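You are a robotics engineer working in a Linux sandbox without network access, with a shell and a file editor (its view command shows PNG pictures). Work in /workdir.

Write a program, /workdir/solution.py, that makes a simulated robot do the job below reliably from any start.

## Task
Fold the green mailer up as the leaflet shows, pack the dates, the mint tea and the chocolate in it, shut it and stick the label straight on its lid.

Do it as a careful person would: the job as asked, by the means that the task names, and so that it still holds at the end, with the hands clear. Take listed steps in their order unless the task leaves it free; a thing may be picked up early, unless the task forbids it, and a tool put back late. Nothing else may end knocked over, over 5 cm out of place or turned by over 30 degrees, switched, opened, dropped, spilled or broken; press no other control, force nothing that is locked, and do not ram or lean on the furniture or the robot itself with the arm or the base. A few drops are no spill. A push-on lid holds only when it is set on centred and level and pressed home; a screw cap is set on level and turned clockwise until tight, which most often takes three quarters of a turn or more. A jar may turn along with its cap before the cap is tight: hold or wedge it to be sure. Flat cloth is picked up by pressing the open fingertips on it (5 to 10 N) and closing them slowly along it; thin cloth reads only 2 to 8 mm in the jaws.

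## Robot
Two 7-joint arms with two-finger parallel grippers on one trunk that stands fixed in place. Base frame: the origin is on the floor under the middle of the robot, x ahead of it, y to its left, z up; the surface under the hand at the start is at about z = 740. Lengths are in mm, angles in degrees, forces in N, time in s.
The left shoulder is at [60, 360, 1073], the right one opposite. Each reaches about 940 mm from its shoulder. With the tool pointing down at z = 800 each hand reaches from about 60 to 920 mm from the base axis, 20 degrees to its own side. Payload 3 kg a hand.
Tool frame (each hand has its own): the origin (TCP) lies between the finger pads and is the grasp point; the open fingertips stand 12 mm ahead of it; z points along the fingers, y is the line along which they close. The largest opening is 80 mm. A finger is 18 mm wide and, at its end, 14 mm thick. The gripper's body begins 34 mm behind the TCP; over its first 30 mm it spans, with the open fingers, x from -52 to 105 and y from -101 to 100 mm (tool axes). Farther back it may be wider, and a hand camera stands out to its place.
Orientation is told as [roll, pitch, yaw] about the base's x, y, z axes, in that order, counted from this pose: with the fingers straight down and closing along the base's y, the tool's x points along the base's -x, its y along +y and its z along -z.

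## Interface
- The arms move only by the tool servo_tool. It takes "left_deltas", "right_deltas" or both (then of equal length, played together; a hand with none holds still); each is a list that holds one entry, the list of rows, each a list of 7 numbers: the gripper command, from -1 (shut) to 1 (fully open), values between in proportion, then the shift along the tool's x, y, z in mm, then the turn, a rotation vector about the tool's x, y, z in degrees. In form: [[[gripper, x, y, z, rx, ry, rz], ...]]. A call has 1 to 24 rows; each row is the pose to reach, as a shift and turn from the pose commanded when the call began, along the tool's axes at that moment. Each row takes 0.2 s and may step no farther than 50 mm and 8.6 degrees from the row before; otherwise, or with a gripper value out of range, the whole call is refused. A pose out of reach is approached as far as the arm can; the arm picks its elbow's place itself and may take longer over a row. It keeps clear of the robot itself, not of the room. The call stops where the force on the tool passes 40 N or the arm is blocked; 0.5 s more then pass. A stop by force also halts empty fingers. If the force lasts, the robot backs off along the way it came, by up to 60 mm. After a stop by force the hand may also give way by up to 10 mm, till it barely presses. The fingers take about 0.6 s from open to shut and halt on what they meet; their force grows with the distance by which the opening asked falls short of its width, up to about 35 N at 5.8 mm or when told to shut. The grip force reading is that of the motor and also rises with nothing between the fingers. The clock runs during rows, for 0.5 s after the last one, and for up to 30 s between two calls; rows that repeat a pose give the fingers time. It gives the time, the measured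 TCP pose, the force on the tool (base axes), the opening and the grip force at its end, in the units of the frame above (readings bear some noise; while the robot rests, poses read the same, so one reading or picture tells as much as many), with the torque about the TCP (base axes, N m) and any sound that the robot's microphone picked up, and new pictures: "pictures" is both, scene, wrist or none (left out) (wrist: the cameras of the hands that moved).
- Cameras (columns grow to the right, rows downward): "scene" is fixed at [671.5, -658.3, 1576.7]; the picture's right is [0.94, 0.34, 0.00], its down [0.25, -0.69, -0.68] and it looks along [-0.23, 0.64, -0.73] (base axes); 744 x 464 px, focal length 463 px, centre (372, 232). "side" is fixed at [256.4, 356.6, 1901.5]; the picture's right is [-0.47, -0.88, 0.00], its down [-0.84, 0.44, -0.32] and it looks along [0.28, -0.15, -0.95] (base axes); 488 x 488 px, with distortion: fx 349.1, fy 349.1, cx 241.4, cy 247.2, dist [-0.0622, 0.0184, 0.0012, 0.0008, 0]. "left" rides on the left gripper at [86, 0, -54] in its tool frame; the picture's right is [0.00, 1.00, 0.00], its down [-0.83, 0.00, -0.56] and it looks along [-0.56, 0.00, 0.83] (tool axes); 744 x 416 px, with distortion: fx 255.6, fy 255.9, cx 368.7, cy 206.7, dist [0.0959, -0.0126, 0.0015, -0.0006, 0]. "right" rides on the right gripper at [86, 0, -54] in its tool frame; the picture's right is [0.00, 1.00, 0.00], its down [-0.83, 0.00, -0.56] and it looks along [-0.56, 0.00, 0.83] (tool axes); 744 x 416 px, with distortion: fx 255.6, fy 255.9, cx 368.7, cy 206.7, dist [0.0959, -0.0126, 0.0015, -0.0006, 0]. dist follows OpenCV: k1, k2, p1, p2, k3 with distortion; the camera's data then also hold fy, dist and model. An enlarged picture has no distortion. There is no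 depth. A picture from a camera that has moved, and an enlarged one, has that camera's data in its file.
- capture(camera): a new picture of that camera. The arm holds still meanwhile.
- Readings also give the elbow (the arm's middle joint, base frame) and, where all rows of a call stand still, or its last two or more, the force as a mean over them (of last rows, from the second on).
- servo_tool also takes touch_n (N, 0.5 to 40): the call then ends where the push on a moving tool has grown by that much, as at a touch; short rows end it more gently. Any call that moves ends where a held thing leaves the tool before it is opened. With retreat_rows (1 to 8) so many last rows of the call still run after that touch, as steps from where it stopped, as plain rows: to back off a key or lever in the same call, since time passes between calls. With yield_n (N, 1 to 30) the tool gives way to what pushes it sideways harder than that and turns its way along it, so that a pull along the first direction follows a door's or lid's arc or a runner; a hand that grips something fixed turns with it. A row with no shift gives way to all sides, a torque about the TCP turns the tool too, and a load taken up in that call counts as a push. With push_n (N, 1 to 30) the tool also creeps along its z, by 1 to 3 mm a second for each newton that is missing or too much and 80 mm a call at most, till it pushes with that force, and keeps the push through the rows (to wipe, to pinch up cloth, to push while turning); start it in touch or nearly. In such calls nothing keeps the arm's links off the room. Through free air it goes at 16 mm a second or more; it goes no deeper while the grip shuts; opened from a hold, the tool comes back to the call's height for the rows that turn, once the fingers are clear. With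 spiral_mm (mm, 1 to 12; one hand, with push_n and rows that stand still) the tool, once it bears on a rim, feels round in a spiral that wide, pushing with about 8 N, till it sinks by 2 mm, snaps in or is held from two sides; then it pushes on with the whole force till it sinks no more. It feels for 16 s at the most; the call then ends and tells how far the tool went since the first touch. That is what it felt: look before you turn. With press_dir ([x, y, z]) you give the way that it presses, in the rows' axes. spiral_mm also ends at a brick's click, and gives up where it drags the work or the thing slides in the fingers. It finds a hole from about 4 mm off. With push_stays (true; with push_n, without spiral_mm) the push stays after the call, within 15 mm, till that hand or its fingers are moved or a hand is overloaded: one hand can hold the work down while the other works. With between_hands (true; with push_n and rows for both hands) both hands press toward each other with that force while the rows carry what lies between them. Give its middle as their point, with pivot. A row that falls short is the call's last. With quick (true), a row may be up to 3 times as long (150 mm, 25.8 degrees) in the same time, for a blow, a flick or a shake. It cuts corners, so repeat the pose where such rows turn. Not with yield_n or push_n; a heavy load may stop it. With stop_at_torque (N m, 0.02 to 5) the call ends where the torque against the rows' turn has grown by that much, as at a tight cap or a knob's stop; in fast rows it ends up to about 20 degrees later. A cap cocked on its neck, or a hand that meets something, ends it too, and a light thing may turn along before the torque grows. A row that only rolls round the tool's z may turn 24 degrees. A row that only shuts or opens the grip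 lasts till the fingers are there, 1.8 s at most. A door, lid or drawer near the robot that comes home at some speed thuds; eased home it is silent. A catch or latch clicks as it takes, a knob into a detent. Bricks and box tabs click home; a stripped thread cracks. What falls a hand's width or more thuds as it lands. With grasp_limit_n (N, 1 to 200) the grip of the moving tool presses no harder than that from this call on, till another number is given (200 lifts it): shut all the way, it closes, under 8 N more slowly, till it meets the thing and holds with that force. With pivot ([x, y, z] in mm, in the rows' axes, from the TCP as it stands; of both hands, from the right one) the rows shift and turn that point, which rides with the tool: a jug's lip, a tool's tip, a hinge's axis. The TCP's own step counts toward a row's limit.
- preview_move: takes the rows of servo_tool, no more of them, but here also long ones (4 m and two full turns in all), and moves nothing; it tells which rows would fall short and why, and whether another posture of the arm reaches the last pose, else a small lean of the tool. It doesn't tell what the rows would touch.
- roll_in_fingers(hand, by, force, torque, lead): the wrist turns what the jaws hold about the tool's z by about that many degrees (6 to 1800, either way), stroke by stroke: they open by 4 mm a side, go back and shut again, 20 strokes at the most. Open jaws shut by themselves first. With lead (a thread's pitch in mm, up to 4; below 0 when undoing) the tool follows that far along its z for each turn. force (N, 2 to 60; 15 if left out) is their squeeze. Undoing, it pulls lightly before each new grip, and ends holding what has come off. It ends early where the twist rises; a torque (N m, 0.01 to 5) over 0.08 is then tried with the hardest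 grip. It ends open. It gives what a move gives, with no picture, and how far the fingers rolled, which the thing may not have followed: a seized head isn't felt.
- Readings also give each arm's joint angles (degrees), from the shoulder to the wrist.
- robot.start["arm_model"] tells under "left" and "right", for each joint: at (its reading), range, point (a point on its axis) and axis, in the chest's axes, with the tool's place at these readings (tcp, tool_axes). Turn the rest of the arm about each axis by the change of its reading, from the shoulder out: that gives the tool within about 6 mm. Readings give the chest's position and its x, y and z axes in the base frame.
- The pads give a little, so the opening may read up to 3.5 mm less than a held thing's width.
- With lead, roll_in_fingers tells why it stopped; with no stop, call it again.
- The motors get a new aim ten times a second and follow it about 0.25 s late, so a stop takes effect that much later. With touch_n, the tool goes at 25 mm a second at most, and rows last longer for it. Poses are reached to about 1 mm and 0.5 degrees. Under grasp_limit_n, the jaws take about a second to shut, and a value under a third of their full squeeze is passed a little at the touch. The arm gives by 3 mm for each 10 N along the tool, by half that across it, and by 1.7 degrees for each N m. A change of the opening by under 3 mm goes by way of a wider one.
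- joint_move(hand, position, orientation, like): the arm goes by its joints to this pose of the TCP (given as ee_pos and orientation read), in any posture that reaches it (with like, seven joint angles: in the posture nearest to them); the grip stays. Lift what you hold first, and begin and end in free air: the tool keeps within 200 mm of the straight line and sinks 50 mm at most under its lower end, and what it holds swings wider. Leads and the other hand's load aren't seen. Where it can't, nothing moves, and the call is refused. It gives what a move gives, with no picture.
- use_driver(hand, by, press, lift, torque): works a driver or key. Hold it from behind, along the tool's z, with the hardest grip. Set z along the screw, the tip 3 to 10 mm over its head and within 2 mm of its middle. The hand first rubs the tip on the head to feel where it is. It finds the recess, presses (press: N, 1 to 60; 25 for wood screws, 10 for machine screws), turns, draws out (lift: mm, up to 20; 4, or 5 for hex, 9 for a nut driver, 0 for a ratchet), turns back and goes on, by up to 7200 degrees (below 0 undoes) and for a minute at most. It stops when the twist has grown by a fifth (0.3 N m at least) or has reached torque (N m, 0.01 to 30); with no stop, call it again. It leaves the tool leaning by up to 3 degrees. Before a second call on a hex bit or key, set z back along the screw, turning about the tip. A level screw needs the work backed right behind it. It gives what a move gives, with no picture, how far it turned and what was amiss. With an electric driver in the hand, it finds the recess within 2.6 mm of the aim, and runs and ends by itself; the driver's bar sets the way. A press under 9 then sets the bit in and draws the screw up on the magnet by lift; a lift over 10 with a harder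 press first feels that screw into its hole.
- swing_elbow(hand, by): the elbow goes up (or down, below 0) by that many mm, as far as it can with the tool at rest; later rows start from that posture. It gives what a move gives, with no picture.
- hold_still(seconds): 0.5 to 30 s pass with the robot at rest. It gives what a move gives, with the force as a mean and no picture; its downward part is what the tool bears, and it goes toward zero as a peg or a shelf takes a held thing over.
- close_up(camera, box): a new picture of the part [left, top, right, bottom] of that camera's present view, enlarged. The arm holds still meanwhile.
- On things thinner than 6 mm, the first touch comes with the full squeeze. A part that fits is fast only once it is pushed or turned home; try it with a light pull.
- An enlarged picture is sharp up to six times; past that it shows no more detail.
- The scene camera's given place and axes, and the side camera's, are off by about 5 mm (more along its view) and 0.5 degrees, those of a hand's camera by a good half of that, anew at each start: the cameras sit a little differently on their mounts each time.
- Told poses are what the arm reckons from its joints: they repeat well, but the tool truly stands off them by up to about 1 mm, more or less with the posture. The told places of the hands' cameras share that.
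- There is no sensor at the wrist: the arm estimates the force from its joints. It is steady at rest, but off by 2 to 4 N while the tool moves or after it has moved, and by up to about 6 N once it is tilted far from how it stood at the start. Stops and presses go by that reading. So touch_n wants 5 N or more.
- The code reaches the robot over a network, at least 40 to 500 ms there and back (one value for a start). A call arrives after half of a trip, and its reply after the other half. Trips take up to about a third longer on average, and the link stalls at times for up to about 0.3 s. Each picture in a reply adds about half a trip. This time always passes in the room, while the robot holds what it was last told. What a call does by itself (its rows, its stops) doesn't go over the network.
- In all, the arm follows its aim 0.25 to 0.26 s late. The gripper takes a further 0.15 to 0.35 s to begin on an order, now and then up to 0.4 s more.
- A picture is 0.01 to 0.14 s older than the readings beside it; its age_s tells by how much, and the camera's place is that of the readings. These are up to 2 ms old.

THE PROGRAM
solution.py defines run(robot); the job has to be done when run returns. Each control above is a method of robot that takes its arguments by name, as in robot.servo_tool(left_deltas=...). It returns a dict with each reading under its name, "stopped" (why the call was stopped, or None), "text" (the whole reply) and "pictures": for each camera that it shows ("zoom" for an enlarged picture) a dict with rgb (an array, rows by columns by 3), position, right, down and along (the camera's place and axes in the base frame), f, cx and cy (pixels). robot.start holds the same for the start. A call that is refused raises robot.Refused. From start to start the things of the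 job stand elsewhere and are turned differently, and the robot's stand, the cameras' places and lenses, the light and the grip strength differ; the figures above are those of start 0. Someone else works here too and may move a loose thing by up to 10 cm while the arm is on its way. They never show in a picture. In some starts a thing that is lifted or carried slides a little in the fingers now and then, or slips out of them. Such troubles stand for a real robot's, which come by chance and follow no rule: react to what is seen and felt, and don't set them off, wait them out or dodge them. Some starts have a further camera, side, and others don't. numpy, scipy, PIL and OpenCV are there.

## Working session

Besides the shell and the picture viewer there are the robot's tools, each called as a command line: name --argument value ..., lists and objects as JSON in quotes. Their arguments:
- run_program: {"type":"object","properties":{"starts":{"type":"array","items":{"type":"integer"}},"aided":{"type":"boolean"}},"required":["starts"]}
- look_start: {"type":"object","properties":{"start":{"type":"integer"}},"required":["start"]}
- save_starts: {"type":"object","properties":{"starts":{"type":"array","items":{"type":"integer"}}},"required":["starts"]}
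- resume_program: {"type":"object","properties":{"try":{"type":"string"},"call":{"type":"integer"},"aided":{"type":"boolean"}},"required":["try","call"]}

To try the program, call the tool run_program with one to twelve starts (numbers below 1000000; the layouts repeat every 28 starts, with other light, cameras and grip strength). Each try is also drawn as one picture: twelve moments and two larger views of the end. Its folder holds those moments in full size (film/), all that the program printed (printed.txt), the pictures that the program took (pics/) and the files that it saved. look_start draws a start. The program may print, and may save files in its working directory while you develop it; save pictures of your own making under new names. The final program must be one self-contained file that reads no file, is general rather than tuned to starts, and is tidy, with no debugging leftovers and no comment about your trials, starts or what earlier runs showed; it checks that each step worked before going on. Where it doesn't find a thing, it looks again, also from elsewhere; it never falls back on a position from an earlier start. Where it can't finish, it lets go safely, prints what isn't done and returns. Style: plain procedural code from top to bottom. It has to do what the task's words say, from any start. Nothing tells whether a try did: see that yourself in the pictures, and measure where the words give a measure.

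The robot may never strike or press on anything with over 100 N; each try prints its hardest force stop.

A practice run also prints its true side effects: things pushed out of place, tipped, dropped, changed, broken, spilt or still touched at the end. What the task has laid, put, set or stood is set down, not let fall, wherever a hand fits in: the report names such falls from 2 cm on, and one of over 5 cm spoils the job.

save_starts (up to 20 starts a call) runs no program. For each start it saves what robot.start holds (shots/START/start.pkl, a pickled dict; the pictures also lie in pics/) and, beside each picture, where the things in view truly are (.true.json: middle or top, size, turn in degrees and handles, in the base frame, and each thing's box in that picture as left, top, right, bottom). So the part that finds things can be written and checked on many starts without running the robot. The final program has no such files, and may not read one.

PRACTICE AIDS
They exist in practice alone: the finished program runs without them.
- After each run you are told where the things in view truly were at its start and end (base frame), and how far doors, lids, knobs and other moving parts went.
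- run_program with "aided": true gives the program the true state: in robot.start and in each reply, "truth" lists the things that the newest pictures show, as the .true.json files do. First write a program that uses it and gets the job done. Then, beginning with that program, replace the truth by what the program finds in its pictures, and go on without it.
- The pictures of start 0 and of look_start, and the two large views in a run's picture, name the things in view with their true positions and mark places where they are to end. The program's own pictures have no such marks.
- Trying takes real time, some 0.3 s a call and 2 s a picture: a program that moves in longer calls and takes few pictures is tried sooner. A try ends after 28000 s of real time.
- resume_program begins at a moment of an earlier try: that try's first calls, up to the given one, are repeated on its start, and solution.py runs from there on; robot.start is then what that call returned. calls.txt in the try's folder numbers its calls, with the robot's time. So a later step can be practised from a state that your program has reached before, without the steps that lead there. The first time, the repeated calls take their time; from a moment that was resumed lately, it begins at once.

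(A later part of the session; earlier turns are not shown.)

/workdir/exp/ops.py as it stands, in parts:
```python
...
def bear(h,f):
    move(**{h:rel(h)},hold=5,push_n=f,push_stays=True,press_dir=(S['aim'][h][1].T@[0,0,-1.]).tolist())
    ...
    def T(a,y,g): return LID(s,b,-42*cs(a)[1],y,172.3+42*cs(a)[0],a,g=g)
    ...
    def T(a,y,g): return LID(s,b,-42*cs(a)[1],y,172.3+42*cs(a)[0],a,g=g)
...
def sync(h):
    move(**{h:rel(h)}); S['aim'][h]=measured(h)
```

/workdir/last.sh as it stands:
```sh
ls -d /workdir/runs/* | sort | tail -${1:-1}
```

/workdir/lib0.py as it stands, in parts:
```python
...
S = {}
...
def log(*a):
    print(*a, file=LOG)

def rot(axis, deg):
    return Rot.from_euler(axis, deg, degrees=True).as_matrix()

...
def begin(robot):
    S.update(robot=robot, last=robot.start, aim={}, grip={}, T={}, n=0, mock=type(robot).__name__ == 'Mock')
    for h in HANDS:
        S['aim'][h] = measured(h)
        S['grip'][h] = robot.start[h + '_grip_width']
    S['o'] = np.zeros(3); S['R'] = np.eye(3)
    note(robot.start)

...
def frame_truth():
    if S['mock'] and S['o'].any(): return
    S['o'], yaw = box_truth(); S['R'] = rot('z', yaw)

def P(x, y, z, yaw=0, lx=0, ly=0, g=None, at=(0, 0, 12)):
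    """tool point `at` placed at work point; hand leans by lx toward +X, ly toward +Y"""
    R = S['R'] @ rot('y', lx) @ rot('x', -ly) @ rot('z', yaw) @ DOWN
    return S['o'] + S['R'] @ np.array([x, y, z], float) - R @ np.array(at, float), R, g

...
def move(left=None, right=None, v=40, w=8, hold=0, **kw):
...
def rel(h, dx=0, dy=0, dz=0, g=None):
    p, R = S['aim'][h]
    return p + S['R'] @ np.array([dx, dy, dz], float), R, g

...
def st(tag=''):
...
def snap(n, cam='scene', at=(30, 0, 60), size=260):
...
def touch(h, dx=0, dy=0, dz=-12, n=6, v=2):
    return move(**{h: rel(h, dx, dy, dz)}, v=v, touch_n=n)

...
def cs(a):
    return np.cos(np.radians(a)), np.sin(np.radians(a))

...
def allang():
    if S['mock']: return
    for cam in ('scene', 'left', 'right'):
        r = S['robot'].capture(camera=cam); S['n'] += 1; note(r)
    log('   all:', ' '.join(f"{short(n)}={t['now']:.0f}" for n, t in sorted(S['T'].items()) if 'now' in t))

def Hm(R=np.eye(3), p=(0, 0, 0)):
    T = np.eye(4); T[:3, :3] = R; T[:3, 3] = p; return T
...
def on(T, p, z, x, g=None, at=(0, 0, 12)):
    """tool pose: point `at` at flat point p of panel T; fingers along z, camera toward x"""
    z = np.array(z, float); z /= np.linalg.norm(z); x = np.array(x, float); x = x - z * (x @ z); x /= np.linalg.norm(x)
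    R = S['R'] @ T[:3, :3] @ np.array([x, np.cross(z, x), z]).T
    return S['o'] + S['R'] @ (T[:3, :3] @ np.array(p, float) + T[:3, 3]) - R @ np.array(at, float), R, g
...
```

```bash
cd /workdir && cat exp/ops.py
```

```text
def nm(s): return 'left' if s>0 else 'right'
def wall_name(f): return 'front wall' if f<0 else 'back wall'
def hold(h,x,y,f=26,**kw):
    move(**{h:[P(x,y,60,**kw),P(x,y,12,**kw)]}); touch(h)
    R=S['aim'][h][1]
    move(**{h:rel(h)},hold=5,push_n=f,push_stays=True,press_dir=(R.T@[0,0,-1.]).tolist()); st('hold')
def holdA(s,y=125):
    frame_truth(); h=nm(s)
    move(**{h:[rel(h,dz=max(0,110-tip(h)[2])),P(-22,s*230,130,0,lx=12,g=80),P(-22,s*y,70,0,lx=12)]}); hold(h,-22,s*y,lx=12)
def holdB(s):
    h=nm(s); move(**{h:[rel(h,dz=30),rel(h,dz=100,dy=s*260-tip(h)[1])]}); frame_truth()
    move(**{h:[P(0,s*260,110,-s*90,ly=s*8,g=72)]}); hold(h,0,s*210,28,yaw=-s*90,ly=s*8)
def bear(h,f):
    move(**{h:rel(h)},hold=5,push_n=f,push_stays=True,press_dir=(S['aim'][h][1].T@[0,0,-1.]).tolist())
def Pin(s,dz=0,lx=0,g=0,x=-51.3): return P(x,s*60,52+dz,-s*90,lx=lx,g=g)
def holdP(s):
    h=nm(s); move(**{h:rel(h,dz=max(0,110-tip(h)[2]))}); frame_truth()
    move(**{h:[Pin(s,55,-3,50,-60),Pin(s,0,-3,50,-58)]},v=13); move(**{h:Pin(s)},hold=3); bear(h,18); st('pinch')
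def dwell(t):
    if not S['mock']: S['last']=S['robot'].hold_still(seconds=t); S['n']+=1; note(S['last'])
def drag(h,x,y,yaw,X=30,Y=0):
    frame_truth(); move(**{h:[P(X,Y,60,g=80),P(X,Y,10)]}); touch(h)
    S['o']=np.array([x,y,740.]); S['R']=rot('z',yaw); z=tip(h)[2]; move(**{h:rel(h)},hold=2,push_n=14)
    move(**{h:P(X,Y,z)},v=3,w=1.5,push_n=14); st('drag'); move(**{h:rel(h,dz=60)}); st('dragged')
def wall_pose(f,s,a,r,Y,lx=0,ly=0,dyaw=0,z=0.7):
    c,n=cs(a)
    return P(f*(51.3+r*c+1.5*n),s*Y,z+r*n,-s*(90-dyaw),lx=lx,ly=s*ly,g=0,at=(0,-s*f*15,12))
def raise_wall(f,s):
    h=nm(s); L,Y,dy=(73,45,0) if f<0 else (154,126,19)
    for pre in ((11,13,15) if f<0 else (6,8,10)):
        frame_truth(); r=L-pre
        W=lambda a,r,z=0.7:wall_pose(f,s,a,r,Y,-2*f,0,dy,z)
        p=W(0,L+5); move(**{h:[(p[0]+[0,0,z],)+p[1:] for z in (120,10)]})
        move(**{h:[W(0,L+4),W(0,r,-0.3)]},v=2); st('pre')
        move(**{h:[W(a,r) for a in (3,6,10,20,30,40,50)]},v=8); dwell(2); st('50')
        move(**{h:[W(40,r+pre/2),W(30,L),W(20,L+2),W(20,L+15)]},v=10); st('rest')
        if ang(wall_name(f))>12: return True
        move(**{h:rel(h,dz=50)})
def over_back(s,top=158):
    h=nm(s); L,Y=238.7,-20
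    frame_truth(); a0=ang('back wall') if not S['mock'] else 14
    def E(a,out,z): return P(51.3+(L-1)*cs(a)[0]+out,s*Y,(L-1)*cs(a)[1]+z,-s*90,g=0,at=(0,-s*15,12))
    W=lambda a,r,lx=0:wall_pose(1,s,a,r,Y,lx)
    move(**{h:[E(a0,12,50),E(a0,12,-14)]})
    way=[W(90,220),W(100,220,8),W(110,220,16),W(120,220,24),W(130,215,30),W(130,140,30),W(130,80,30),W(130,64,28)]
    move(**{h:[E(a,-4 if a<60 else 0,-15) for a in np.arange(a0,85,10)]+way},v=13); st('130')
    frame_truth()
    move(**{h:[W(a,64,22) for a in (132,136,140)]},v=3)
    move(**{h:[W(a,64,22) for a in (145,150,154,top)]},v=1); st('over')
    dwell(8); st('waited')
    move(**{h:[W(148,64,22),W(135,64,28),W(130,80,30),W(125,150,34),W(120,215,28),W(110,220,16),W(100,220,8),W(90,220),E(80,0,-15),E(76,5,-15)]},v=13.5)
    st('rest'); move(**{h:rel(h,dz=50)})
def over_front(s,top=148):
    h=nm(s); frame_truth(); a0=ang('front wall') if not S['mock'] else 24
    def W(a,r,out=0,z=0): return P(-(51.3+r*cs(a)[0]+1.5*cs(a)[1]+out),0,1.5+r*cs(a)[1]-1.5*cs(a)[0]+z,0,lx=-12,g=40,at=(-8.8,0,9.5))
    move(**{h:[W(a0,73,16,70),W(a0,73,10,-10)]})
    move(**{h:[W(a,73,-3,-12) for a in np.arange(a0,75,10)]+[W(a,60) for a in (80,90,100,110,120,130,138)]},v=6); st('138')
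    move(**{h:[W(a,60) for a in (143,top)]},v=1); dwell(6); st('waited')
    move(**{h:[W(a,60) for a in (140,130,120,110,100,90,80,70)]},v=13.5); st('rest'); move(**{h:rel(h,dz=50)})
def ears(s):
    h=nm(s); frame_truth()
    def Q(x,y,g,z=11.3): return P(x,s*y,z,s*90,ly=s*52,g=g)
    move(**{h:[P(0,s*230,110,0,ly=s*15,g=80),Q(-28,200,80,60),Q(-28,165,80,20)]})
    for f in (-1,1):
        move(**{h:[Q(f*42,158,80),Q(f*42,136,80),Q(f*28,139,80)]},v=8)
        move(**{h:[Q(f*28,y,g) for y,g in ((141,70),(141,60),(140,50),(139,42),(138,34),(136,26),(134,18),(131,10))]+[Q(f*24,126,10),Q(f*20,123,10)]},hold=5); st('bent')
        move(**{h:[Q(f*20,123,36),Q(f*20,123,36),Q(f*20,123,36),Q(f*22,158,36),Q(f*10,158,80)]},v=10); st('rest')
    move(**{h:[Q(0,158,80),Q(0,132,80)]},v=10)
    move(**{h:[Q(0,y,g) for y,g in ((130,70),(128,60),(125,50),(121,40),(116,30),(106,30))]},v=4); st('90')
    move(**{h:Q(0,83,30)},v=4); dwell(5); st('over'); snap('e',h)
    move(**{h:[Q(0,160,30),Q(0,220,30,80)]},v=15); st('rest'); allang()
def roll(s):
    h=nm(s); frame_truth()
    def F(u,z,ly=-2,g=80): return P(-18,s*u,z,0,ly=s*ly,g=g,at=(0,-s*55,12))
    k=nm(-s)
    def A(a,r,z=0): return P(-30,s*(103+r*cs(a)[0]+1.5*cs(a)[1]),z+r*cs(a)[1],s*90,ly=s*52,g=0,at=(6.5,0,12))
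    move(**{k:Pin(-s,30,8)},v=8); st('lifted')
    move(**{h:[A(0,175,60),A(0,160,22),A(0,156,15),A(0,140,15)]},v=10); st('under'); snap('u')
    move(**{k:Pin(-s,0),h:A(14,140)},v=6); bear(k,18); st('down')
    for aa in ((20,30,40),(50,60,70,78)):
        move(**{h:[A(a,140-a/10) for a in aa]},v=10); st(f'{aa[-1]}')
    dwell(2)
    move(**{h:[A(a,135) for a in (60,50,40,30)]+[A(30,175)]},v=13); st('rest')
    move(**{h:[rel(h,dz=70),P(-18,s*300,160,0,g=80)]}); frame_truth()
    a0=ang(h+' outer wall') if not S['mock'] else 28
    def E(a,out,z): return F(103+149*cs(a)[0]+out,149*cs(a)[1]+z)
    move(**{h:[E(a0,12,40),E(a0,12,-18)]})
    move(**{h:[E(a,-3 if a<60 else 0,-19) for a in np.arange(a0,85,10)]+[F(104.5,130)]},v=8); st('90'); allang(); snap('a')
    move(**{h:[F(*chain(91,p,50),0) for p in range(15,110,15)]},v=5); st('phi')
    def G(z,g,u=100,l=0): return P(-12,s*u,z,0,ly=s*l,g=g)
    move(**{h:[G(z,g) for z,g in ((55,78),(45,66),(38,50),(36,35),(36,20),(36,0))]},v=3,hold=4); st('shut')
    move(**{h:G(31,0)},v=2); st('z31')
    move(**{h:rel(h)},hold=10,push_n=22,grasp_limit_n=7); st('press')
    move(**{h:rel(h,g=40)},hold=3,grasp_limit_n=200); st('open')
    move(**{h:G(130,40)},v=15); st('up'); allang(); snap('c')
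def carry(s,x,y,yaw):
    h=nm(s); z=tip(h)[2]-52
    move(**{h:Pin(s,z+25,5)},v=8); S['o']=np.array([x,y,740.]); S['R']=rot('z',yaw)
    move(**{h:[Pin(s,z+25,5),Pin(s,z+3)]},v=13,w=4); bear(h,18); st('carried')
def Str(s,dz=0,g=0): return P(-30,s*99.5,50+dz,0,lx=-25,g=g)
def holdS(s):
    h=nm(s); frame_truth()
    move(**{h:[Str(s,60,50),Str(s,0,50)]},v=13); move(**{h:Str(s)},hold=3); st('straddle')
def carryS(s,x,y,yaw):
    h=nm(s); move(**{h:Str(s,12)},v=4); S['o']=np.array([x,y,740.]); S['R']=rot('z',yaw)
    move(**{h:Str(s,12)},v=13,w=4); move(**{h:Str(s,-1)},v=2); st('carried')
def LID(s,b,n,y,r,turn=0,lean=90,g=0,at=(0,0,12),yaw=None):
    """point n behind the lid plane (leaning back by b), r from the floor hinge"""
    c,k=cs(b)
    return P(51.3+r*k+n*c,s*y,1.5+r*c-n*k,s*90 if yaw is None else yaw,lx=b-turn,ly=s*lean,g=g,at=at)
def tuck(s):
    h=nm(s); frame_truth(); b=90-ang('back wall') if not S['mock'] else 5
    def T(a,y,g): return LID(s,b,-42*cs(a)[1],y,172.3+42*cs(a)[0],a,g=g)
    move(**{h:[P(0,s*190,200,0,g=50),T(0,150,50),T(0,62,50)]},v=25); move(**{h:T(0,62,0)},hold=3); st('pinch')
    move(**{h:[T(a,62,0) for a in range(6,103,6)]}); dwell(4); st('100'); snap('t1')
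    move(**{h:[T(a,62,0) for a in range(96,59,-6)]}); move(**{h:T(60,62,40)},hold=3); move(**{h:T(60,130,40)},v=13); st('rest')
    def V(n,r,g): return LID(s,b,n,62,r,0,40,g)
    move(**{h:[LID(s,b,-20,130,250,0,60,40),V(-14,240,40)]})
    move(**{h:[V(-14,210,40),V(-14,140,40)]},v=6); st('down'); snap('t2')
    move(**{h:[V(2-g/2,140,g) for g in (34,28,22,16,10)]},hold=2); dwell(5); st('squeezed')
    move(**{h:[V(2-g/2,140,g) for g in (16,22,28,34,40)]+[V(-14,140,40),V(-14,215,40)]},v=8); st('rest'); allang()
def wing(s):
    h=nm(s); frame_truth(); b=90-ang('back wall') if not S['mock'] else 5
    def A(a,r): return LID(s,b,-r*cs(a)[1]+1.5*cs(a)[0],92+r*cs(a)[0]+1.5*cs(a)[1],130,at=(0,s*15,12))
    def Q(n,y,g): return LID(s,b,n,y,130,g=g)
    move(**{h:[LID(s,b,30,200,240,0,50),Q(30,190,0),Q(28,144,0)]},v=25)
    move(**{h:[A(a,52) for a in range(0,91,10)]+[Q(-55,80,0),Q(-48,56,0),Q(-22,56,0)]},v=5); dwell(5); st('pushed')
    move(**{h:[Q(-50,56,0),Q(-55,100,0),Q(-55,140,0)]},v=10); st('rest')
def jm(h,pose,like=None):
    o=Rot.from_matrix(pose[1]@DOWN).as_euler('xyz',degrees=True).tolist(); s=SIDE[h]
    S['last']=S['robot'].joint_move(hand=h,position=pose[0].tolist(),orientation=o,like=like or [-15*s,0,0,130,0,50,-15*s]); S['n']+=1; note(S['last']); S['aim'][h]=pose[:2]
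def lid_back(s):
    h=nm(s); frame_truth()
    def C(a,r=97): return P(58+r*cs(a)[0]-24,s*45,74+r*cs(a)[1]-46,-s*90,g=0)
    way=[P(-15,s*45,134,-s*90,g=0),P(25,s*45,130,-s*90)]+[C(a) for a in range(90,24,-8)]
    move(**{h:[P(-30,s*160,200,-s*90,g=0),P(-30,s*60,190,-s*90),P(-28,s*55,136,-s*90)]},v=25)
    for i in (0,3,6): move(**{h:way[i:i+(3 if i<6 else 9)]},v=6); st('back')
    dwell(5); st('held'); snap('lb')
    move(**{h:way[:1:-1]+[P(20,s*60,200,-s*90)]},v=10); st('rest'); allang()
def pack(name,i):
    h='left'; t=S['T'][name]; o,R=S['o'],S['R']; lean=(15,6,0)[i]
    yaw=(t['yaw']-90+135)%180-135
    S['o']=np.array(t['centre'][:2]+[749.]); S['R']=rot('z',yaw)
    G=lambda z,g:P(0,44,z,-90,ly=lean,g=g)
    move(left=[G(170,66),G(30,66)],v=40); move(left=G(4,66),v=6); move(left=G(4,0),hold=8,grasp_limit_n=5); st('grip')
    move(left=G(170,0),v=25); S['o'],S['R']=o,R
    z=(36,36,40)[i]; B=lambda z,g:P(3,43,z,-90,g=g)
    move(left=[B(180,0),B(100,0)],v=30); frame_truth(); move(left=[B(100,0),B(z,0)],v=5); st('in'); snap('p%d'%i); gd(name)
    w=S['last']['left_grip_width']
    move(left=B(z,w+7),hold=5); move(left=B(100,w+7),v=8,grasp_limit_n=200); move(left=B(180,w+7)); st('out'); gd(name)
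def gd(n):
    t=S['T'][n]; log('   ',n,np.round(S['R'].T@(np.array(t['centre'])-S['o'])),t['yaw'],t['tilt'],t['foot_top_z'],n in S['seen'])
def hingeL():
    b=ang('back wall') if not S['mock'] else 83
    return 51.3+73*cs(b)[0],1.5+73*cs(b)[1],b
def U(a): return np.array(cs(a))
def roof(s,a,d,L,g,y=66,ly=90):
    """rear pad's lower edge on the lid, d short of the apex"""
    p=np.array([np.interp(a,(20,80),(60,50)),74.5])+(99.3-d)*U(a)+1.5*U(a-90)
    return P(p[0],s*y,p[1],s*90,lx=L,ly=s*ly,g=g,at=(-8.8,-s*g/2,12))
def vee(s,a,d,e,tf,**kw):
    w=-d*U(a)+1.5*U(a-90)-e*U(a+tf)-1.5*U(a+tf-90)
    return roof(s,a,d,-np.degrees(np.arctan2(w[1],w[0])),np.hypot(*w),**kw)
def holdT(s):
    h=nm(s); T=lambda y,z:P(0,s*y,76+z,s*90,ly=s*70,g=58,at=(-8.8,0,9.5))
    move(**{h:T(150,60)}); frame_truth(); move(**{h:[T(103,20),T(103,6)]},v=13); touch(h); bear(h,22); st('holdT')
def close(s):
    h=nm(s); k=nm(-s); frame_truth()
    p=roof(s,10,20,78,80,125)
    move(**{h:[P(20,s*130,220,0,g=80),P(100,s*135,200,s*90,lx=20,ly=s*90),p]},v=25)
    move(**{h:roof(s,10,20,78,80)},v=13); st('in')
    I=np.interp
    for aa in ((20,30,40,50,60),(70,80,90),(100,110,120,128)):
        move(**{h:[roof(s,a,I(a,(100,128),(20,46)),I(a,(40,128),(78,-5)),80) for a in aa]},v=7); st(str(aa[-1]))
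    move(**{h:[roof(s,a,d,L,g) for a,d,L,g in ((129,47,-5,74),(130,48,-6,68),(131,49,-6,62),(132,50,-7,58),(133,50,-7,54))]},v=4); st('133')
    move(**{h:[roof(s,a,d,L,54) for a,d,L in ((140,51,-12),(147,52,-16),(153,52,-18))]},v=2); st('153'); snap('g')
    move(**{h:[roof(s,a,d,L,54,ly=l) for a,d,L,l in ((158,48,-14,88),(164,42,-6,85),(170,40,0,82))]},v=2); st('170')
    move(**{k:[rel(k,dz=15),rel(k,dz=60,dy=-s*40)]},v=13); sync(k); st('free')
    move(**{k:[P(-40,-s*100,160,0,g=0),P(-40,-s*60,160,s*90,g=0),P(-38,-s*20,115,s*90)]},v=25); move(**{k:P(-38,-s*20,90,s*90)},v=4); touch(k,dz=-20); st('taken')
    move(**{h:[rel(h,dz=20),rel(h,dz=90,dy=s*100)]},v=20)
    move(**{k:rel(k)},hold=15,push_n=12); st('pressed'); allang(); snap('h')
    dwell(4); move(**{k:rel(k,dz=70)},v=4); st('up'); allang(); snap('i')
def carry(s,x,y,yaw):
    h=nm(s); z=tip(h)[2]-52
    move(**{h:Pin(s,z+20,3)},v=8); S['o']=np.array([x,y,740.]); S['R']=rot('z',yaw)
    move(**{h:Pin(s,z+20,3)},v=13,w=4); move(**{h:Pin(s,z+4)},v=2.5); bear(h,18); st('carried')
def tuck(s):
    h=nm(s); frame_truth(); b=90-ang('back wall') if not S['mock'] else 5
    def T(a,y,g): return LID(s,b,-42*cs(a)[1],y,172.3+42*cs(a)[0],a,g=g)
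    move(**{h:[P(0,s*190,200,0,g=50),T(0,150,50),T(0,62,50)]},v=25); move(**{h:T(0,62,0)},hold=3); st('pinch')
    move(**{h:[T(a,62,0) for a in range(6,103,6)]}); dwell(2); st('100')
    move(**{h:[T(a,62,0) for a in range(96,59,-6)]}); move(**{h:T(60,62,40)},hold=3); move(**{h:T(60,130,40)},v=13); st('rest')
def lid_back(s):
    h=nm(s); frame_truth()
    def C(a,n=63.5,y=70):
        p=np.array([60,74])+57*U(a)+n*U(a+90)
        return P(p[0],s*y,p[1],s*90,lx=-a,ly=s*90,g=0,at=(-8.8,0,12))
    move(**{h:[C(83,78,130),C(83,78)]},v=13)
    for aa in ((83,70,60,50,40),(30,20,10,0,-10)): move(**{h:[C(a) for a in aa]},v=6); st('back')
    dwell(4); st('held'); snap('lb')
    move(**{h:[C(a) for a in (0,10,20,30)]+[C(30,80),C(30,80,140)]},v=10); st('rest')
def close(s):
    h=nm(s); k=nm(-s); frame_truth(); I=np.interp
    def C(a,y=72,dz=0):
        p=np.array([I(a,(20,80),(60,50)),74.5+dz])+78*U(a)+I(a,(10,30,80,105),(13,17,17,11))*U(a-90)
        return P(p[0],s*y,p[1],s*90,lx=I(a,(25,100),(0,75)),ly=s*90,g=0)
    move(**{h:[P(20,s*160,200,0,g=0),C(10,140,100),C(10,125)]},v=25)
    move(**{h:[C(a) for a in range(10,111,10)]},v=10); st('up')
    move(**{h:roof(s,105,20,75,54)},v=5); st('spread'); snap('f')
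    V=((108,20,50),(111,22,29),(116,30,17),(122,38,7),(128,46,-3),(133,50,-7),(140,51,-12),(147,52,-16),(153,52,-18))
    for v in (V[:2],V[2:4],V[4:6],V[6:]): move(**{h:[roof(s,a,d,L,54) for a,d,L in v]},v=3,w=5); st(str(v[-1][0]))
    snap('g')
    if ang('lid')<50: return
    move(**{h:[roof(s,a,d,L,54,ly=l) for a,d,L,l in ((158,46,-14,88),(164,40,-6,85),(170,38,0,82))]},v=2); st('170')
    move(**{k:[rel(k,dz=15),rel(k,dz=60,dy=-s*40)]},v=13); sync(k); st('free')
    move(**{k:[P(-40,-s*100,160,0,g=0),P(-40,-s*60,160,s*90,g=0),P(-38,-s*20,115,s*90)]},v=25); move(**{k:P(-38,-s*20,84,s*90)},v=3); st('taken')
    move(**{h:[rel(h,dz=20),rel(h,dz=90,dy=s*100)]},v=20)
    move(**{k:rel(k)},hold=20,push_n=14); st('pressed'); allang(); snap('h')
    dwell(6); move(**{k:rel(k,dz=20)},v=1); move(**{k:rel(k,dz=60)}); st('up'); dwell(10); allang(); snap('i')
def sync(h):
    move(**{h:rel(h)}); S['aim'][h]=measured(h)
```

resume_program --try "053_start5" --call 274 --aided true

```text
start 5: the program ran to its end; ended at 812 s after 47 calls; force stops 6, the hardest at 56 N; side effects: none; picture: runs/055_start5/film.png
truly, at the start (base frame, mm): green mailer middle [445.0, 16.0, 741.0], turned -88.0 degrees; dates middle [592.0, 603.0, 757.0], turned -13.0 degrees; green mailer inside top [449.0, 16.0, 743.0], turned -88.0 degrees; mint tea middle [573.0, 520.0, 757.0], turned -13.0 degrees; chocolate middle [553.0, 438.0, 757.0], turned -13.0 degrees; label middle [482.0, -319.0, 815.0], turned -104.0 degrees; green mailer back wall middle [533.0, 19.0, 741.0], turned to -0.0 degrees (shut 90.0, open 0.0); green mailer lid middle [619.0, 22.0, 741.0], turned to -0.0 degrees (shut 90.0, open 0.0); green mailer right back ear middle [535.0, -104.0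, 741.0], turned to 0.0 degrees (shut 90.0, open 0.0); green mailer right lid wing middle [622.0, -97.0, 741.0], turned to 0.0 degrees (shut 90.0, open 0.0); green mailer left back ear middle [527.0, 142.0, 741.0], turned to 0.0 degrees (shut 90.0, open 0.0); green mailer right outer wall middle [449.0, -124.0, 741.0], turned to -0.0 degrees (shut 90.0, open 0.0); green mailer left lid wing middle [614.0, 141.0, 741.0], turned to 0.0 degrees (shut 90.0, open 0.0); green mailer front wall middle [357.0, 13.0, 741.0], turned to -0.0 degrees (shut 90.0, open 0.0); green mailer left outer wall middle [440.0, 156.0, 741.0], turned to -0.0 degrees (shut 90.0, open 0.0); green mailer tuck flap middle [702.0, 25.0, 741.0], turned to -0.0 degrees (shut 90.0, open 0.0)
truly, at the end (base frame, mm): label middle [445.0, -4.0, 855.0], turned -141.0 degrees; green mailer lid middle [437.0, 39.0, 813.0], turned to 90.8 degrees (shut 90.0, open 0.0); green mailer right wall top middle [446.0, -60.0, 814.0], turned to 94.8 degrees (shut 90.0, open 0.0); green mailer left wall top middle [426.0, 139.0, 815.0], turned to 88.0 degrees (shut 90.0, open 0.0); green mailer tuck flap middle [388.0, 34.0, 779.0], turned to 88.8 degrees (shut 90.0, open 0.0); green mailer right lid wing middle [448.0, -51.0, 787.0], turned to 92.1 degrees (shut 90.0, open 0.0); green mailer front wall middle [384.0, 34.0, 778.0], turned to 88.7 degrees (shut 90.0, open 0.0); green mailer right inner wall middle [446.0, -57.0, 778.0], turned to 84.7 degrees (shut 90.0, open 0.0); green mailer back wall middle [487.0, 45.0, 778.0], turned to 90.3 degrees (shut 90.0, open 0.0); green mailer left lid wing middle [430.0, 130.0, 787.0], turned to 93.4 degrees (shut 90.0, open 0.0); green mailer right outer wall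 middle [447.0, -64.0, 778.0], turned to 89.6 degrees (shut 90.0, open 0.0); green mailer left outer wall middle [426.0, 142.0, 778.0], turned to 89.6 degrees (shut 90.0, open 0.0); green mailer left inner wall middle [426.0, 135.0, 779.0], turned to 91.4 degrees (shut 90.0, open 0.0); green mailer left front ear middle [397.0, 136.0, 777.0], turned to 89.4 degrees (shut 90.0, open 0.0); label feeder middle [529.0, -331.0, 777.0], turned -104.0 degrees; beige work board middle [573.0, 520.0, 744.0], turned -13.0 degrees
truly, parts that move: green mailer back wall turns from 90 (shut) to 0 (open) degrees: -0 at the start, -0 to 91 on the way, 90.3 at the end; green mailer lid turns from 90 (shut) to 0 (open) degrees: -0 at the start, -0 to 91.6 on the way, 90.8 at the end; green mailer right back ear turns from 90 (shut) to 0 (open) degrees: 0 at the start, 0 to 0 on the way, 0 at the end; green mailer right lid wing turns from 90 (shut) to 0 (open) degrees: 0 at the start, 0 to 92.3 on the way, 92.1 at the end; green mailer left back ear turns from 90 (shut) to 0 (open) degrees: 0 at the start, 0 to 0 on the way, 0 at the end; green mailer right outer wall turns from 90 (shut) to 0 (open) degrees: -0 at the start, -0 to 89.7 on the way, 89.6 at the end; green mailer left lid wing turns from 90 (shut) to 0 (open) degrees: 0 at the start, 0 to 93.4 on the way, 93.4 at the end; green mailer front wall turns from 90 (shut) to 0 (open) degrees: -0 at the start, -0 to 89.2 on the way, 88.7 at the end
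```

```bash
cd /workdir && cat show.sh && ./show.sh 0.6 3
```

```text
#!/bin/bash
# usage: show.sh [scale cols names...] : log of last run + contact sheet pics/a.png
cd /workdir; R=$(./last.sh); date +%T; echo $R; cat $R/log.txt
python3 - "$R" "$@" <<'P'
import sys,glob,os
from vz import *
R=sys.argv[1]; sc=float(sys.argv[2]) if len(sys.argv)>2 else 0.6; c=int(sys.argv[3]) if len(sys.argv)>3 else 3
fs=[f'{R}/{n}.png' for n in sys.argv[4:]] or sorted(f for f in glob.glob(R+'/*.png') if 'film' not in f)
if fs: sheet(fs,'pics/a.png',min(c,len(fs)),sc)
P
16:17:32
/workdir/runs/055_start5
   all: BW=91 FW=89 LIW=91 LLW=93 LOW=90 LWT=88 L=92 RFE=90 RIW=85 RLW=92 ROW=90 RWT=95 TF=88
[6] in t=744 L[513.0,247.5,185.9] F[1,-1,0] g54 R[-0.8,-0.0,76.3] F[-4,-1,2] g24 box[373,158,1] y-88 t0 BW=91 FW=89 LIW=91 LLW=93 LOW=90 LWT=88 L=92 RIW=85 RLW=92 ROW=90 RWT=95 TF=88
[9] pinch t=750 R[3.1,0.1,100.2] F[-4,-6,-1] g0
   label [ 27. -23.  91.] -104.0 25 [815.0, 848.0] True [5.0, 10.4, -21.1, 154.2, 89.3, 61.5, -71.3] {}
[10] lift t=753 R[4.7,0.1,170.1] F[-5,-3,0] g0 RFE=90
   label [ 24. -23. 153.] -103.0 36 [868.0, 918.0] True [4.9, -4.8, -21.3, 158.0, 80.4, 57.5, -58.7] {}
   ! 14 stopped in row 6 (right hand): the force on the tool passed its limit at 48 N (the readings are from after the
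[14] over t=763 L[20.0,199.6,169.2] F[3,-1,-2] g0 R[-3.5,-32.8,160.5] F[2,-8,1] g0 box[-6,-3,1] y-86 t0
   label [ 19. -13. 143.] -87.0 39 [859.0, 907.0] True [25.6, 19.9, 4.1, 139.4, 121.9, 69.6, -42.2] {}
   ! 16 stopped in row 10 (right hand): the force on the tool passed its limit at 42 N (the readings are from after th
[16] laid t=766 R[-1.9,-31.2,157.7] F[2,-6,1] g0 box[-9,-4,1] y-85 t0 LFE=89
   label [ 20. -12. 139.] -87.0 40 [854.0, 904.0] True [25.9, 19.8, 4.4, 138.8, 121.7, 67.7, -40.7] {}
[20] pinned t=775 L[38.3,2.8,78.1] F[0,2,10] g0
   label [ 10. -19. 127.] -65.0 53 [831.0, 904.0] True [25.7, 20.0, 4.3, 139.0, 121.8, 68.6, -41.5] {}
   ! 22 stopped in row 2 (right hand): the force on the tool passed its limit at 40 N (the readings are from after the
[22] open t=776 L[38.5,3.1,78.5] F[3,1,0] g0
   label [ 10. -18. 126.] -63.0 55 [829.0, 903.0] True [25.8, 20.1, 4.4, 138.7, 121.7, 68.1, -40.8] {}
   ! 24 stopped in row 12 (right hand): the force on the tool passed its limit at 43 N (the readings are from after th
[24] off t=780 R[-3.4,-34.1,158.0] F[2,-7,0] g9 box[-11,-8,1] y-85 t0
   label [  7. -19. 125.] -71.0 50 [828.0, 901.0] True [25.4, 19.7, 4.5, 139.4, 121.6, 68.4, -40.9] {}
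   ! 26 stopped in row 4 (right hand): the force on the tool passed its limit at 56 N (the readings are from after the
   label [  6. -47. 122.] -103.0 73 [818.0, 907.0] True [23.1, 18.9, 3.7, 142.3, 120.1, 73.0, -43.7] {}
[32] dab t=791 L[20.0,-15.4,75.5] F[0,2,11] g0 R[-10.4,-54.8,162.0] F[0,-7,2] g9 box[-21,-31,1] y-84 t0
[37] dab t=799 L[7.5,-14.8,81.2] F[6,0,4] g0 R[-19.8,-52.0,159.3] F[-2,-6,1] g8 box[-23,-32,1] y-84 t0
   ! 40 stopped in row 4 (left hand): the force on the tool passed its limit at 41 N (the readings are from after the 
[42] dab t=807 L[-7.4,-11.1,87.9] F[6,1,3] g0 R[-34.5,-50.1,157.3] F[0,-6,-4] g8
   label [-16. -76. 116.] -141.0 71 [815.0, 896.0] True [23.6, 18.0, 4.5, 144.3, 119.3, 73.5, -44.6] {}
```

View /workdir/pics/a.png

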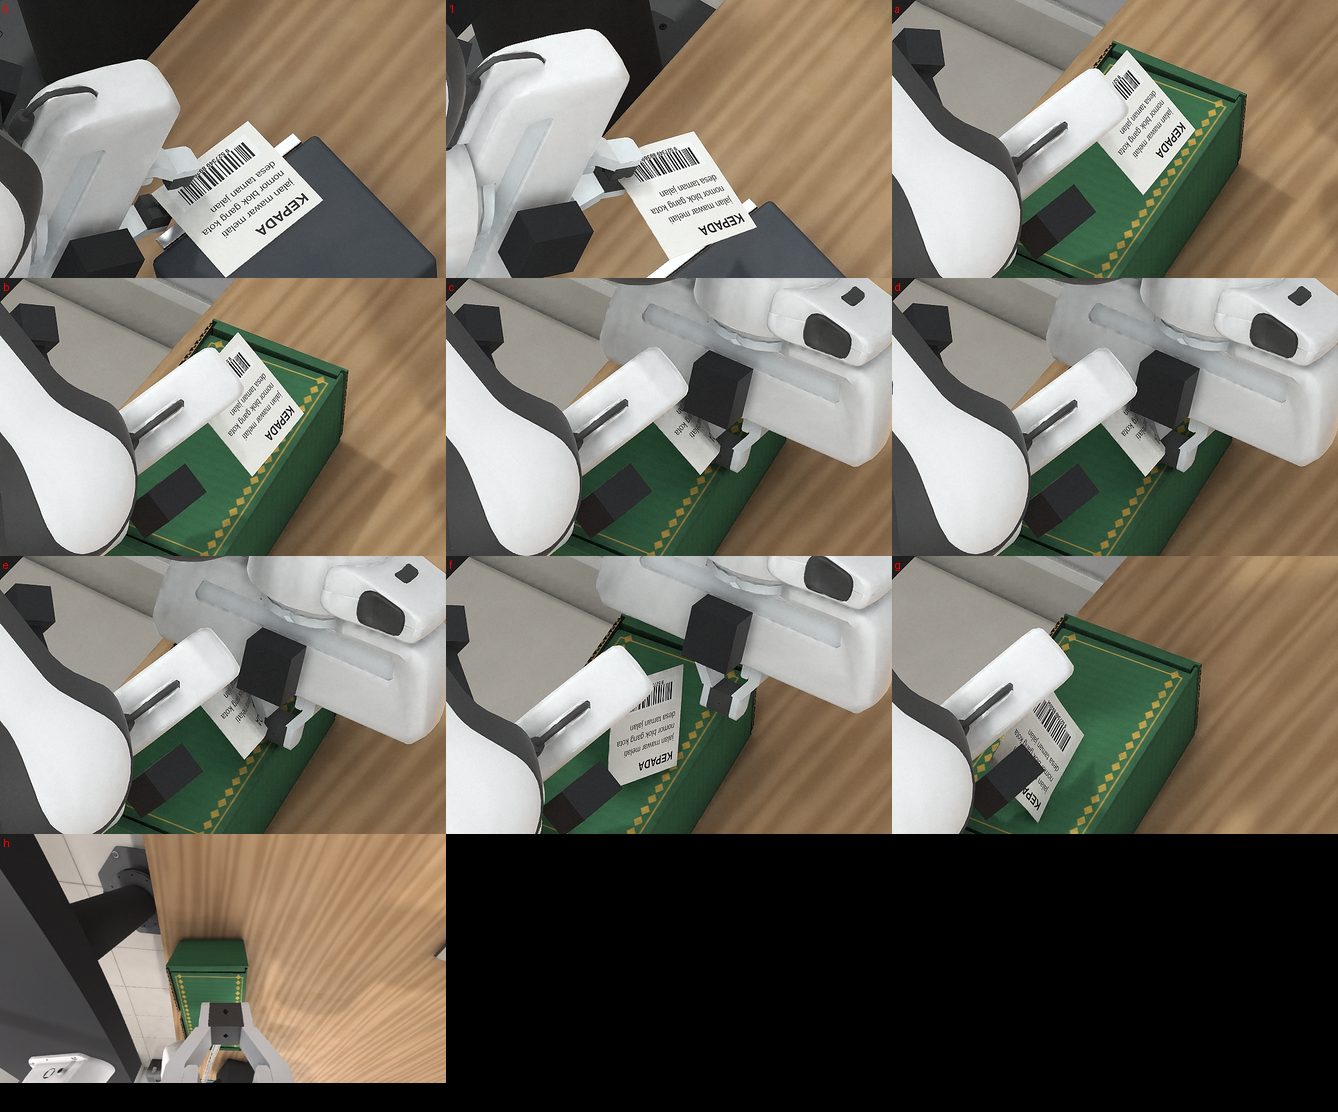

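```bash
cd /workdir && cat exp/e31.py; cat runs/054_start5/log.txt
```

```text
def lab():
    t=S['T']['label']; log('   label',t['centre'],t['yaw'],t['tilt'],t['foot_top_z'],t['size'],'label' in S['seen'],S['last']['right_joint angles'])
def run(robot):
    begin(robot); allang(); frame_truth(); o,R=S['o'],S['R']; h='right'
    t=S['T']['label']; S['R']=rot('z',t['yaw']+90); S['o']=np.array(t['centre'][:2]+[740.])+S['R']@[-35,-35,0]; S['R']=S['R']@rot('z',45)
    G=lambda x,z,g,l=-60:P(x,0,z,-90,lx=l,g=g)
    move(right=[P(-20,-60,180,-45,ly=-30,g=24),G(-30,130,24),G(-25,78,24)],v=25); move(right=G(15,76,24),v=5); st('in'); snap('a',at=(30,0,75),size=130)
    move(right=G(15,76,0),hold=4); st('pinch'); snap('b',at=(30,0,75),size=130); lab()
    move(right=G(15,90,0),v=2); st('lift'); snap('c',at=(30,0,75),size=130); lab()
    move(right=G(5,130,0),v=3); st('lift'); snap('d',at=(30,0,110),size=130); lab()
    move(right=G(5,170,0),v=5); st('lift'); snap('e',at=(30,0,150),size=130); lab(); snap('f','right')
   all: BW=91 FW=89 LLW=93 LOW=90 LWT=88 L=92 RBE=90 RFE=90 RIW=85 RLW=92 ROW=90 RWT=95 TF=88
[6] in t=745 L[294.6,501.7,185.8] F[1,0,2] g54 R[14.8,-0.7,75.9] F[-3,-6,0] g24 box[231,348,1] y-88 t0 BW=91 FW=89 LIW=91 LLW=93 LOW=90 LWT=88 L=92 RLW=92 ROW=89 RWT=95 TF=88
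[9] pinch t=748 R[15.8,0.9,82.3] F[-1,0,18] g1
   label [483.0, -319.0, 822.0] -104.0 0 [815.0, 829.0] [70.0, 70.0, 0.0] True [-12.0, 8.6, 1.9, 163.5, 136.1, 55.4, -84.6]
[11] lift t=751 R[14.8,-0.2,90.0] F[-1,-6,1] g0
   label [482.0, -322.0, 826.0] -103.0 14 [815.0, 838.0] [70.0, 70.0, 0.0] True [-11.5, 6.0, 2.3, 163.9, 135.6, 52.3, -82.3]
[13] lift t=755 R[4.3,0.0,130.0] F[0,-6,-3] g0
   label [468.0, -330.0, 849.0] -102.0 38 [820.0, 878.0] [70.0, 70.0, 0.0] True [-11.3, -5.0, 2.4, 167.6, 131.3, 47.6, -75.1]
[15] lift t=758 R[4.4,0.2,170.5] F[-2,-5,0] g0
   label [468.0, -330.0, 889.0] -102.0 38 [860.0, 918.0] [70.0, 70.0, 0.0] True [-12.8, -15.3, 6.2, 169.5, 127.0, 42.7, -65.6]
```

```bash
cd /workdir && cat > exp/e33.py <<'E'
def lab():
    t=S['T']['label']; log('   label',np.round(S['R'].T@(np.array(t['centre'])-S['o'])),t['yaw'],t['tilt'],t['foot_top_z'],'label' in S['seen'],S['last']['right_joint angles'])
def run(robot):
    begin(robot); allang(); frame_truth(); o,R=S['o'],S['R']
    t=S['T']['label']; S['R']=rot('z',t['yaw']+90); S['o']=np.array(t['centre'][:2]+[740.])+S['R']@[-24.4,-24.4,0]; S['R']=S['R']@rot('z',45)
    G=lambda x,z,g,l=-60:P(x,0,z,-90,lx=l,g=g)
    move(right=[P(-35,-60,180,-45,ly=-30,g=24),G(-45,130,24),G(-40,78,24)],v=25); move(right=G(0,76,24),v=5); st('in')
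    move(right=[G(0,76,0)]*3+[G(0,100,0)],v=2); st('pinch'); lab()
    move(right=G(-5,170,0),v=5); st('lift'); snap('1',at=(30,0,150),size=130); lab()
    S['o'],S['R']=o,R; c,n=cs(45); Y=-15
    def G(phi,t,g=0,back=0,dz=0):
        L=59.4-53*2/45*np.radians(1.6*max(0,t-phi))**2
        return on(Hm(rot('y',t),(35-L*cs(phi)[0],Y-24.4,75.5+dz+L*cs(phi)[1])),(-back*c,-back*n,0),(c,n,0),(-n,c,0),g)
    D=lambda x,y,z,l=0:P(x,Y+y,z,-90,ly=l,g=0)
    sn=lambda k:snap(k,at=(0,0,85),size=150)
    move(right=[G(50,45,dz=60)],left=P(20,200,170,-90,g=0),v=20); move(right=G(50,45,dz=6),v=6); st('over'); sn('a'); lab()
    move(right=[G(50,45),G(42,49),G(33,54),G(24,58)],v=2); st('laid'); sn('b'); lab()
    move(left=[D(34,14,130,20),D(34,14,95,20)],v=20); snap('b2','left'); touch('left',dz=-24); bear('left',10); st('pinned'); sn('c'); lab()
    move(right=G(24,58,8),hold=4); st('open'); lab()
    move(right=rel('right',dx=-8,dy=-30),v=2); st('off'); sn('e'); lab()
    move(right=[rel('right',dy=-150,dz=80)],v=20)
    move(left=rel('left',dz=30),v=5); sync('left'); sn('f'); lab()
    for x in (20,0,-20):
        move(left=[D(x,0,100),D(x,0,84)],v=10); touch('left',dz=-16); move(left=rel('left'),hold=6,push_n=10); st('dab'); move(left=rel('left',dz=22),v=6); sync('left'); lab()
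    move(left=rel('left',dz=60,dy=120)); sn('g'); lab(); snap('h','left')
E
cat lib0.py exp/ops.py exp/e33.py > solution.py; python3 -W ignore mock.py 055_start5:0 | tail -30; cat mock.py
```

```text
2 line [450]  limit(2, 'right', 'j4') {'r': [-8, 7, -8, 168, 130, 57, -84]}
8 line [459]  limit(4, 'right', 'j5') {'r': [25, 16, 17, 137, 160, 33, -49]}
9 line [460]  limit(4, 'right', 'j5') {'r': [28, 19, 15, 135, 148, 27, -30]}
10 line [461]  arms(16.6, 'body', 'cam', 12) {'l': [-11, 21, 41, 140, 15, 14, -75]}
11 line [461, 177]  arms(26.8, 'blk', 'body', 0) {'l': [-11, 24, 41, 140, 11, 12, -73]}
12 line [461, 236]  arms(29.3, 'blk', 'body', 0) {'l': [-13, 24, 42, 140, 8, 12, -71]}
13 line [462]  arms(29.3, 'blk', 'body', 0) {'r': [30, 19, 14, 135, 148, 27, -29]}
14 line [463]  arms(30.9, 'blk', 'body', 0) {'r': [30, 16, 11, 140, 145, 30, -28]}
calls 33 time 79
"""kinematic dry run of solution.py: reach, arm-arm and table clearance.  usage: mock.py start|rundir:call"""
import sys,pickle,json,glob,os,runpy
from model import *
DOWN=np.diag([-1.,1,-1])
class Mock:
    class Refused(Exception): pass
    mock=True
    def __init__(s,a):
        if ':' in a:
            d,n=a.split(':'); rows=[json.loads(l) for l in open(glob.glob(f'/workdir/runs/{d}*')[0]+'/trace.jsonl')]
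            T={}
            for r in rows:
                if r['n']<=int(n):
                    s.start=r
                    t=r.get('truth') or []
                    for x in (t['things'] if isinstance(t,dict) else t): T[x['name']]=x
        else:
            s.start=pickle.load(open(f'/workdir/shots/{a}/start.pkl','rb')); T={}
            for f in glob.glob(f'/workdir/shots/{a}/pics/*.true.json'):
                for t in json.load(open(f))['things']: T[t['name']]=t
        s.start['truth']=list(T.values()); s.n=0; s.t=0
        s.q={h:np.array(s.start[h+'_joint angles']) for h in SG}; s.g={h:s.start[h+'_grip_width'] for h in SG}
        s.aim={h:(np.array(s.start[h+'_ee_pos']),rot('xyz',s.start[h+'_orientation'])@DOWN) for h in SG}
    def reply(s,stop=None):
        r=dict(stopped=stop,text='',clock=s.t,truth=s.start['truth'],pictures={})
        for h in SG:
            r[h+'_ee_pos']=s.aim[h][0].tolist(); r[h+'_orientation']=Rot.from_matrix(s.aim[h][1]@DOWN).as_euler('xyz',degrees=True).tolist()
            r[h+'_contact_force']=[0,0,0]; r[h+'_ft_torque']=[0,0,0]; r[h+'_grip_width']=s.g[h]; r[h+'_joint angles']=s.q[h].tolist(); r[h+'_grasp_force']=0
        return r
    def joint_move(s,hand,position,orientation,like=None):
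        s.n+=1; s.aim[hand]=(np.array(position),rot('xyz',orientation)@DOWN); s.q[hand],ep,er=ik(hand,like,*s.aim[hand],it=80)
        if ep+er>1: print('joint_move short',ep,er)
        return s.reply()
    def servo_tool(s,left_deltas=None,right_deltas=None,**kw):
        s.n+=1; D={h:d[0] for h,d in (('left',left_deltas),('right',right_deltas)) if d}; a0=dict(s.aim); best=(99,); low=(99,); err=(0,); lim=(99,)
        n=len(list(D.values())[0])
        if 'touch_n' in kw: n=(n+1)//2
        for i in range(n):
            for h,d in D.items():
                r=np.array(d[i]); pr=np.array(d[i-1]) if i else np.zeros(7)
                assert np.linalg.norm(r[1:4]-pr[1:4])<=50.01*(3 if kw.get('quick') else 1)
                s.aim[h]=(a0[h][0]+a0[h][1]@r[1:4],a0[h][1]@Rot.from_rotvec(r[4:],degrees=True).as_matrix()); s.g[h]=(r[0]+1)*40
                s.q[h],ep,er=ik(h,s.q[h],*s.aim[h]); err=max(err,(round(ep+er,1),h,i))
                m=np.minimum(s.q[h]-RANGE[:,0],RANGE[:,1]-s.q[h]); m[3]=min(m[3],s.q[h][3]-32); lim=min(lim,(round(m.min()),h,'j%d'%(m.argmin()+1)))
            if i%2==0 or i==n-1:
                A,B=[arm_parts(h,s.q[h],s.g[h]) for h in ('left','right')]
                p=pairs(A,B,45,45)
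                if p: best=min(best,p[0]+(i,))
                low=min(low,lowest(A)+('L',),lowest(B)+('R',))
        s.t+=n*.2+.8
        m=''
        if best[0]<35: m+=f' arms{best}'
        if low[0]<8: m+=f' table({low[0]:.0f},{low[1]},{low[2]})'
        if err[0]>1: m+=f' SHORT{err}'
        if lim[0]<6: m+=f' limit{lim}'
        if m:
            import traceback
            print(s.n,'line',[f.lineno for f in traceback.extract_stack() if 'solution' in f.filename][:-1],m.replace('np.float64',''),{h[0]:s.q[h].round().astype(int).tolist() for h in D})
        return s.reply('touch' if 'touch_n' in kw else None)
if __name__=='__main__':
    os.makedirs('/tmp/mock',exist_ok=True); os.chdir('/tmp/mock')
    m=Mock(sys.argv[1]); runpy.run_path('/workdir/solution.py')['run'](m); print('calls',m.n,'time',round(m.t))
```

resume_program --try "053_start5" --call 274 --aided true

```text
start 5: the program ran to its end; ended at 821 s after 46 calls; force stops 0; side effects: none; picture: runs/056_start5/film.png
truly, at the start (base frame, mm): green mailer middle [445.0, 16.0, 741.0], turned -88.0 degrees; dates middle [592.0, 603.0, 757.0], turned -13.0 degrees; green mailer inside top [449.0, 16.0, 743.0], turned -88.0 degrees; mint tea middle [573.0, 520.0, 757.0], turned -13.0 degrees; chocolate middle [553.0, 438.0, 757.0], turned -13.0 degrees; label middle [482.0, -319.0, 815.0], turned -104.0 degrees; green mailer back wall middle [533.0, 19.0, 741.0], turned to -0.0 degrees (shut 90.0, open 0.0); green mailer lid middle [619.0, 22.0, 741.0], turned to -0.0 degrees (shut 90.0, open 0.0); green mailer right back ear middle [535.0, -104.0, 741.0], turned to 0.0 degrees (shut 90.0, open 0.0); green mailer right lid wing middle [622.0, -97.0, 741.0], turned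 to 0.0 degrees (shut 90.0, open 0.0); green mailer left back ear middle [527.0, 142.0, 741.0], turned to 0.0 degrees (shut 90.0, open 0.0); green mailer right outer wall middle [449.0, -124.0, 741.0], turned to -0.0 degrees (shut 90.0, open 0.0); green mailer left lid wing middle [614.0, 141.0, 741.0], turned to 0.0 degrees (shut 90.0, open 0.0); green mailer front wall middle [357.0, 13.0, 741.0], turned to -0.0 degrees (shut 90.0, open 0.0); green mailer left outer wall middle [440.0, 156.0, 741.0], turned to -0.0 degrees (shut 90.0, open 0.0); green mailer tuck flap middle [702.0, 25.0, 741.0], turned to -0.0 degrees (shut 90.0, open 0.0)
truly, at the end (base frame, mm): label middle [462.0, 57.0, 814.0], turned -91.0 degrees; green mailer left wall top middle [454.0, 172.0, 815.0], turned to 88.1 degrees (shut 90.0, open 0.0); green mailer left lid wing middle [458.0, 162.0, 785.0], turned to 93.4 degrees (shut 90.0, open 0.0); green mailer left inner wall middle [454.0, 168.0, 779.0], turned to 91.3 degrees (shut 90.0, open 0.0); green mailer left outer wall middle [454.0, 175.0, 778.0], turned to 89.6 degrees (shut 90.0, open 0.0); green mailer left front ear middle [425.0, 171.0, 777.0], turned to 89.4 degrees (shut 90.0, open 0.0); green mailer lid middle [459.0, 72.0, 812.0], turned to 92.3 degrees (shut 90.0, open 0.0); green mailer front wall middle [406.0, 70.0, 778.0], turned to 89.2 degrees (shut 90.0, open 0.0); green mailer tuck flap middle [410.0, 70.0, 777.0], turned to 87.2 degrees (shut 90.0, open 0.0); green mailer right wall top middle [462.0, -28.0, 814.0], turned to 94.7 degrees (shut 90.0, open 0.0); green mailer back wall middle [509.0, 74.0, 778.0], turned to 90.3 degrees (shut 90.0, open 0.0); green mailer right outer wall middle [462.0, -32.0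, 778.0], turned to 89.6 degrees (shut 90.0, open 0.0); green mailer right front ear middle [433.0, -29.0, 777.0], turned to 89.5 degrees (shut 90.0, open 0.0); green mailer right lid wing middle [465.0, -19.0, 785.0], turned to 92.2 degrees (shut 90.0, open 0.0); green mailer right inner wall middle [462.0, -25.0, 778.0], turned to 84.7 degrees (shut 90.0, open 0.0); label feeder middle [529.0, -331.0, 777.0], turned -104.0 degrees
truly, parts that move: green mailer back wall turns from 90 (shut) to 0 (open) degrees: -0 at the start, -0 to 91 on the way, 90.3 at the end; green mailer lid turns from 90 (shut) to 0 (open) degrees: -0 at the start, -0 to 92.4 on the way, 92.3 at the end; green mailer right back ear turns from 90 (shut) to 0 (open) degrees: 0 at the start, 0 to 0 on the way, 0 at the end; green mailer right lid wing turns from 90 (shut) to 0 (open) degrees: 0 at the start, 0 to 92.3 on the way, 92.2 at the end; green mailer left back ear turns from 90 (shut) to 0 (open) degrees: 0 at the start, 0 to 0 on the way, 0 at the end; green mailer right outer wall turns from 90 (shut) to 0 (open) degrees: -0 at the start, -0 to 89.7 on the way, 89.6 at the end; green mailer left lid wing turns from 90 (shut) to 0 (open) degrees: 0 at the start, 0 to 93.4 on the way, 93.4 at the end; green mailer front wall turns from 90 (shut) to 0 (open) degrees: -0 at the start, -0 to 89.2 on the way, 89.2 at the end
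```

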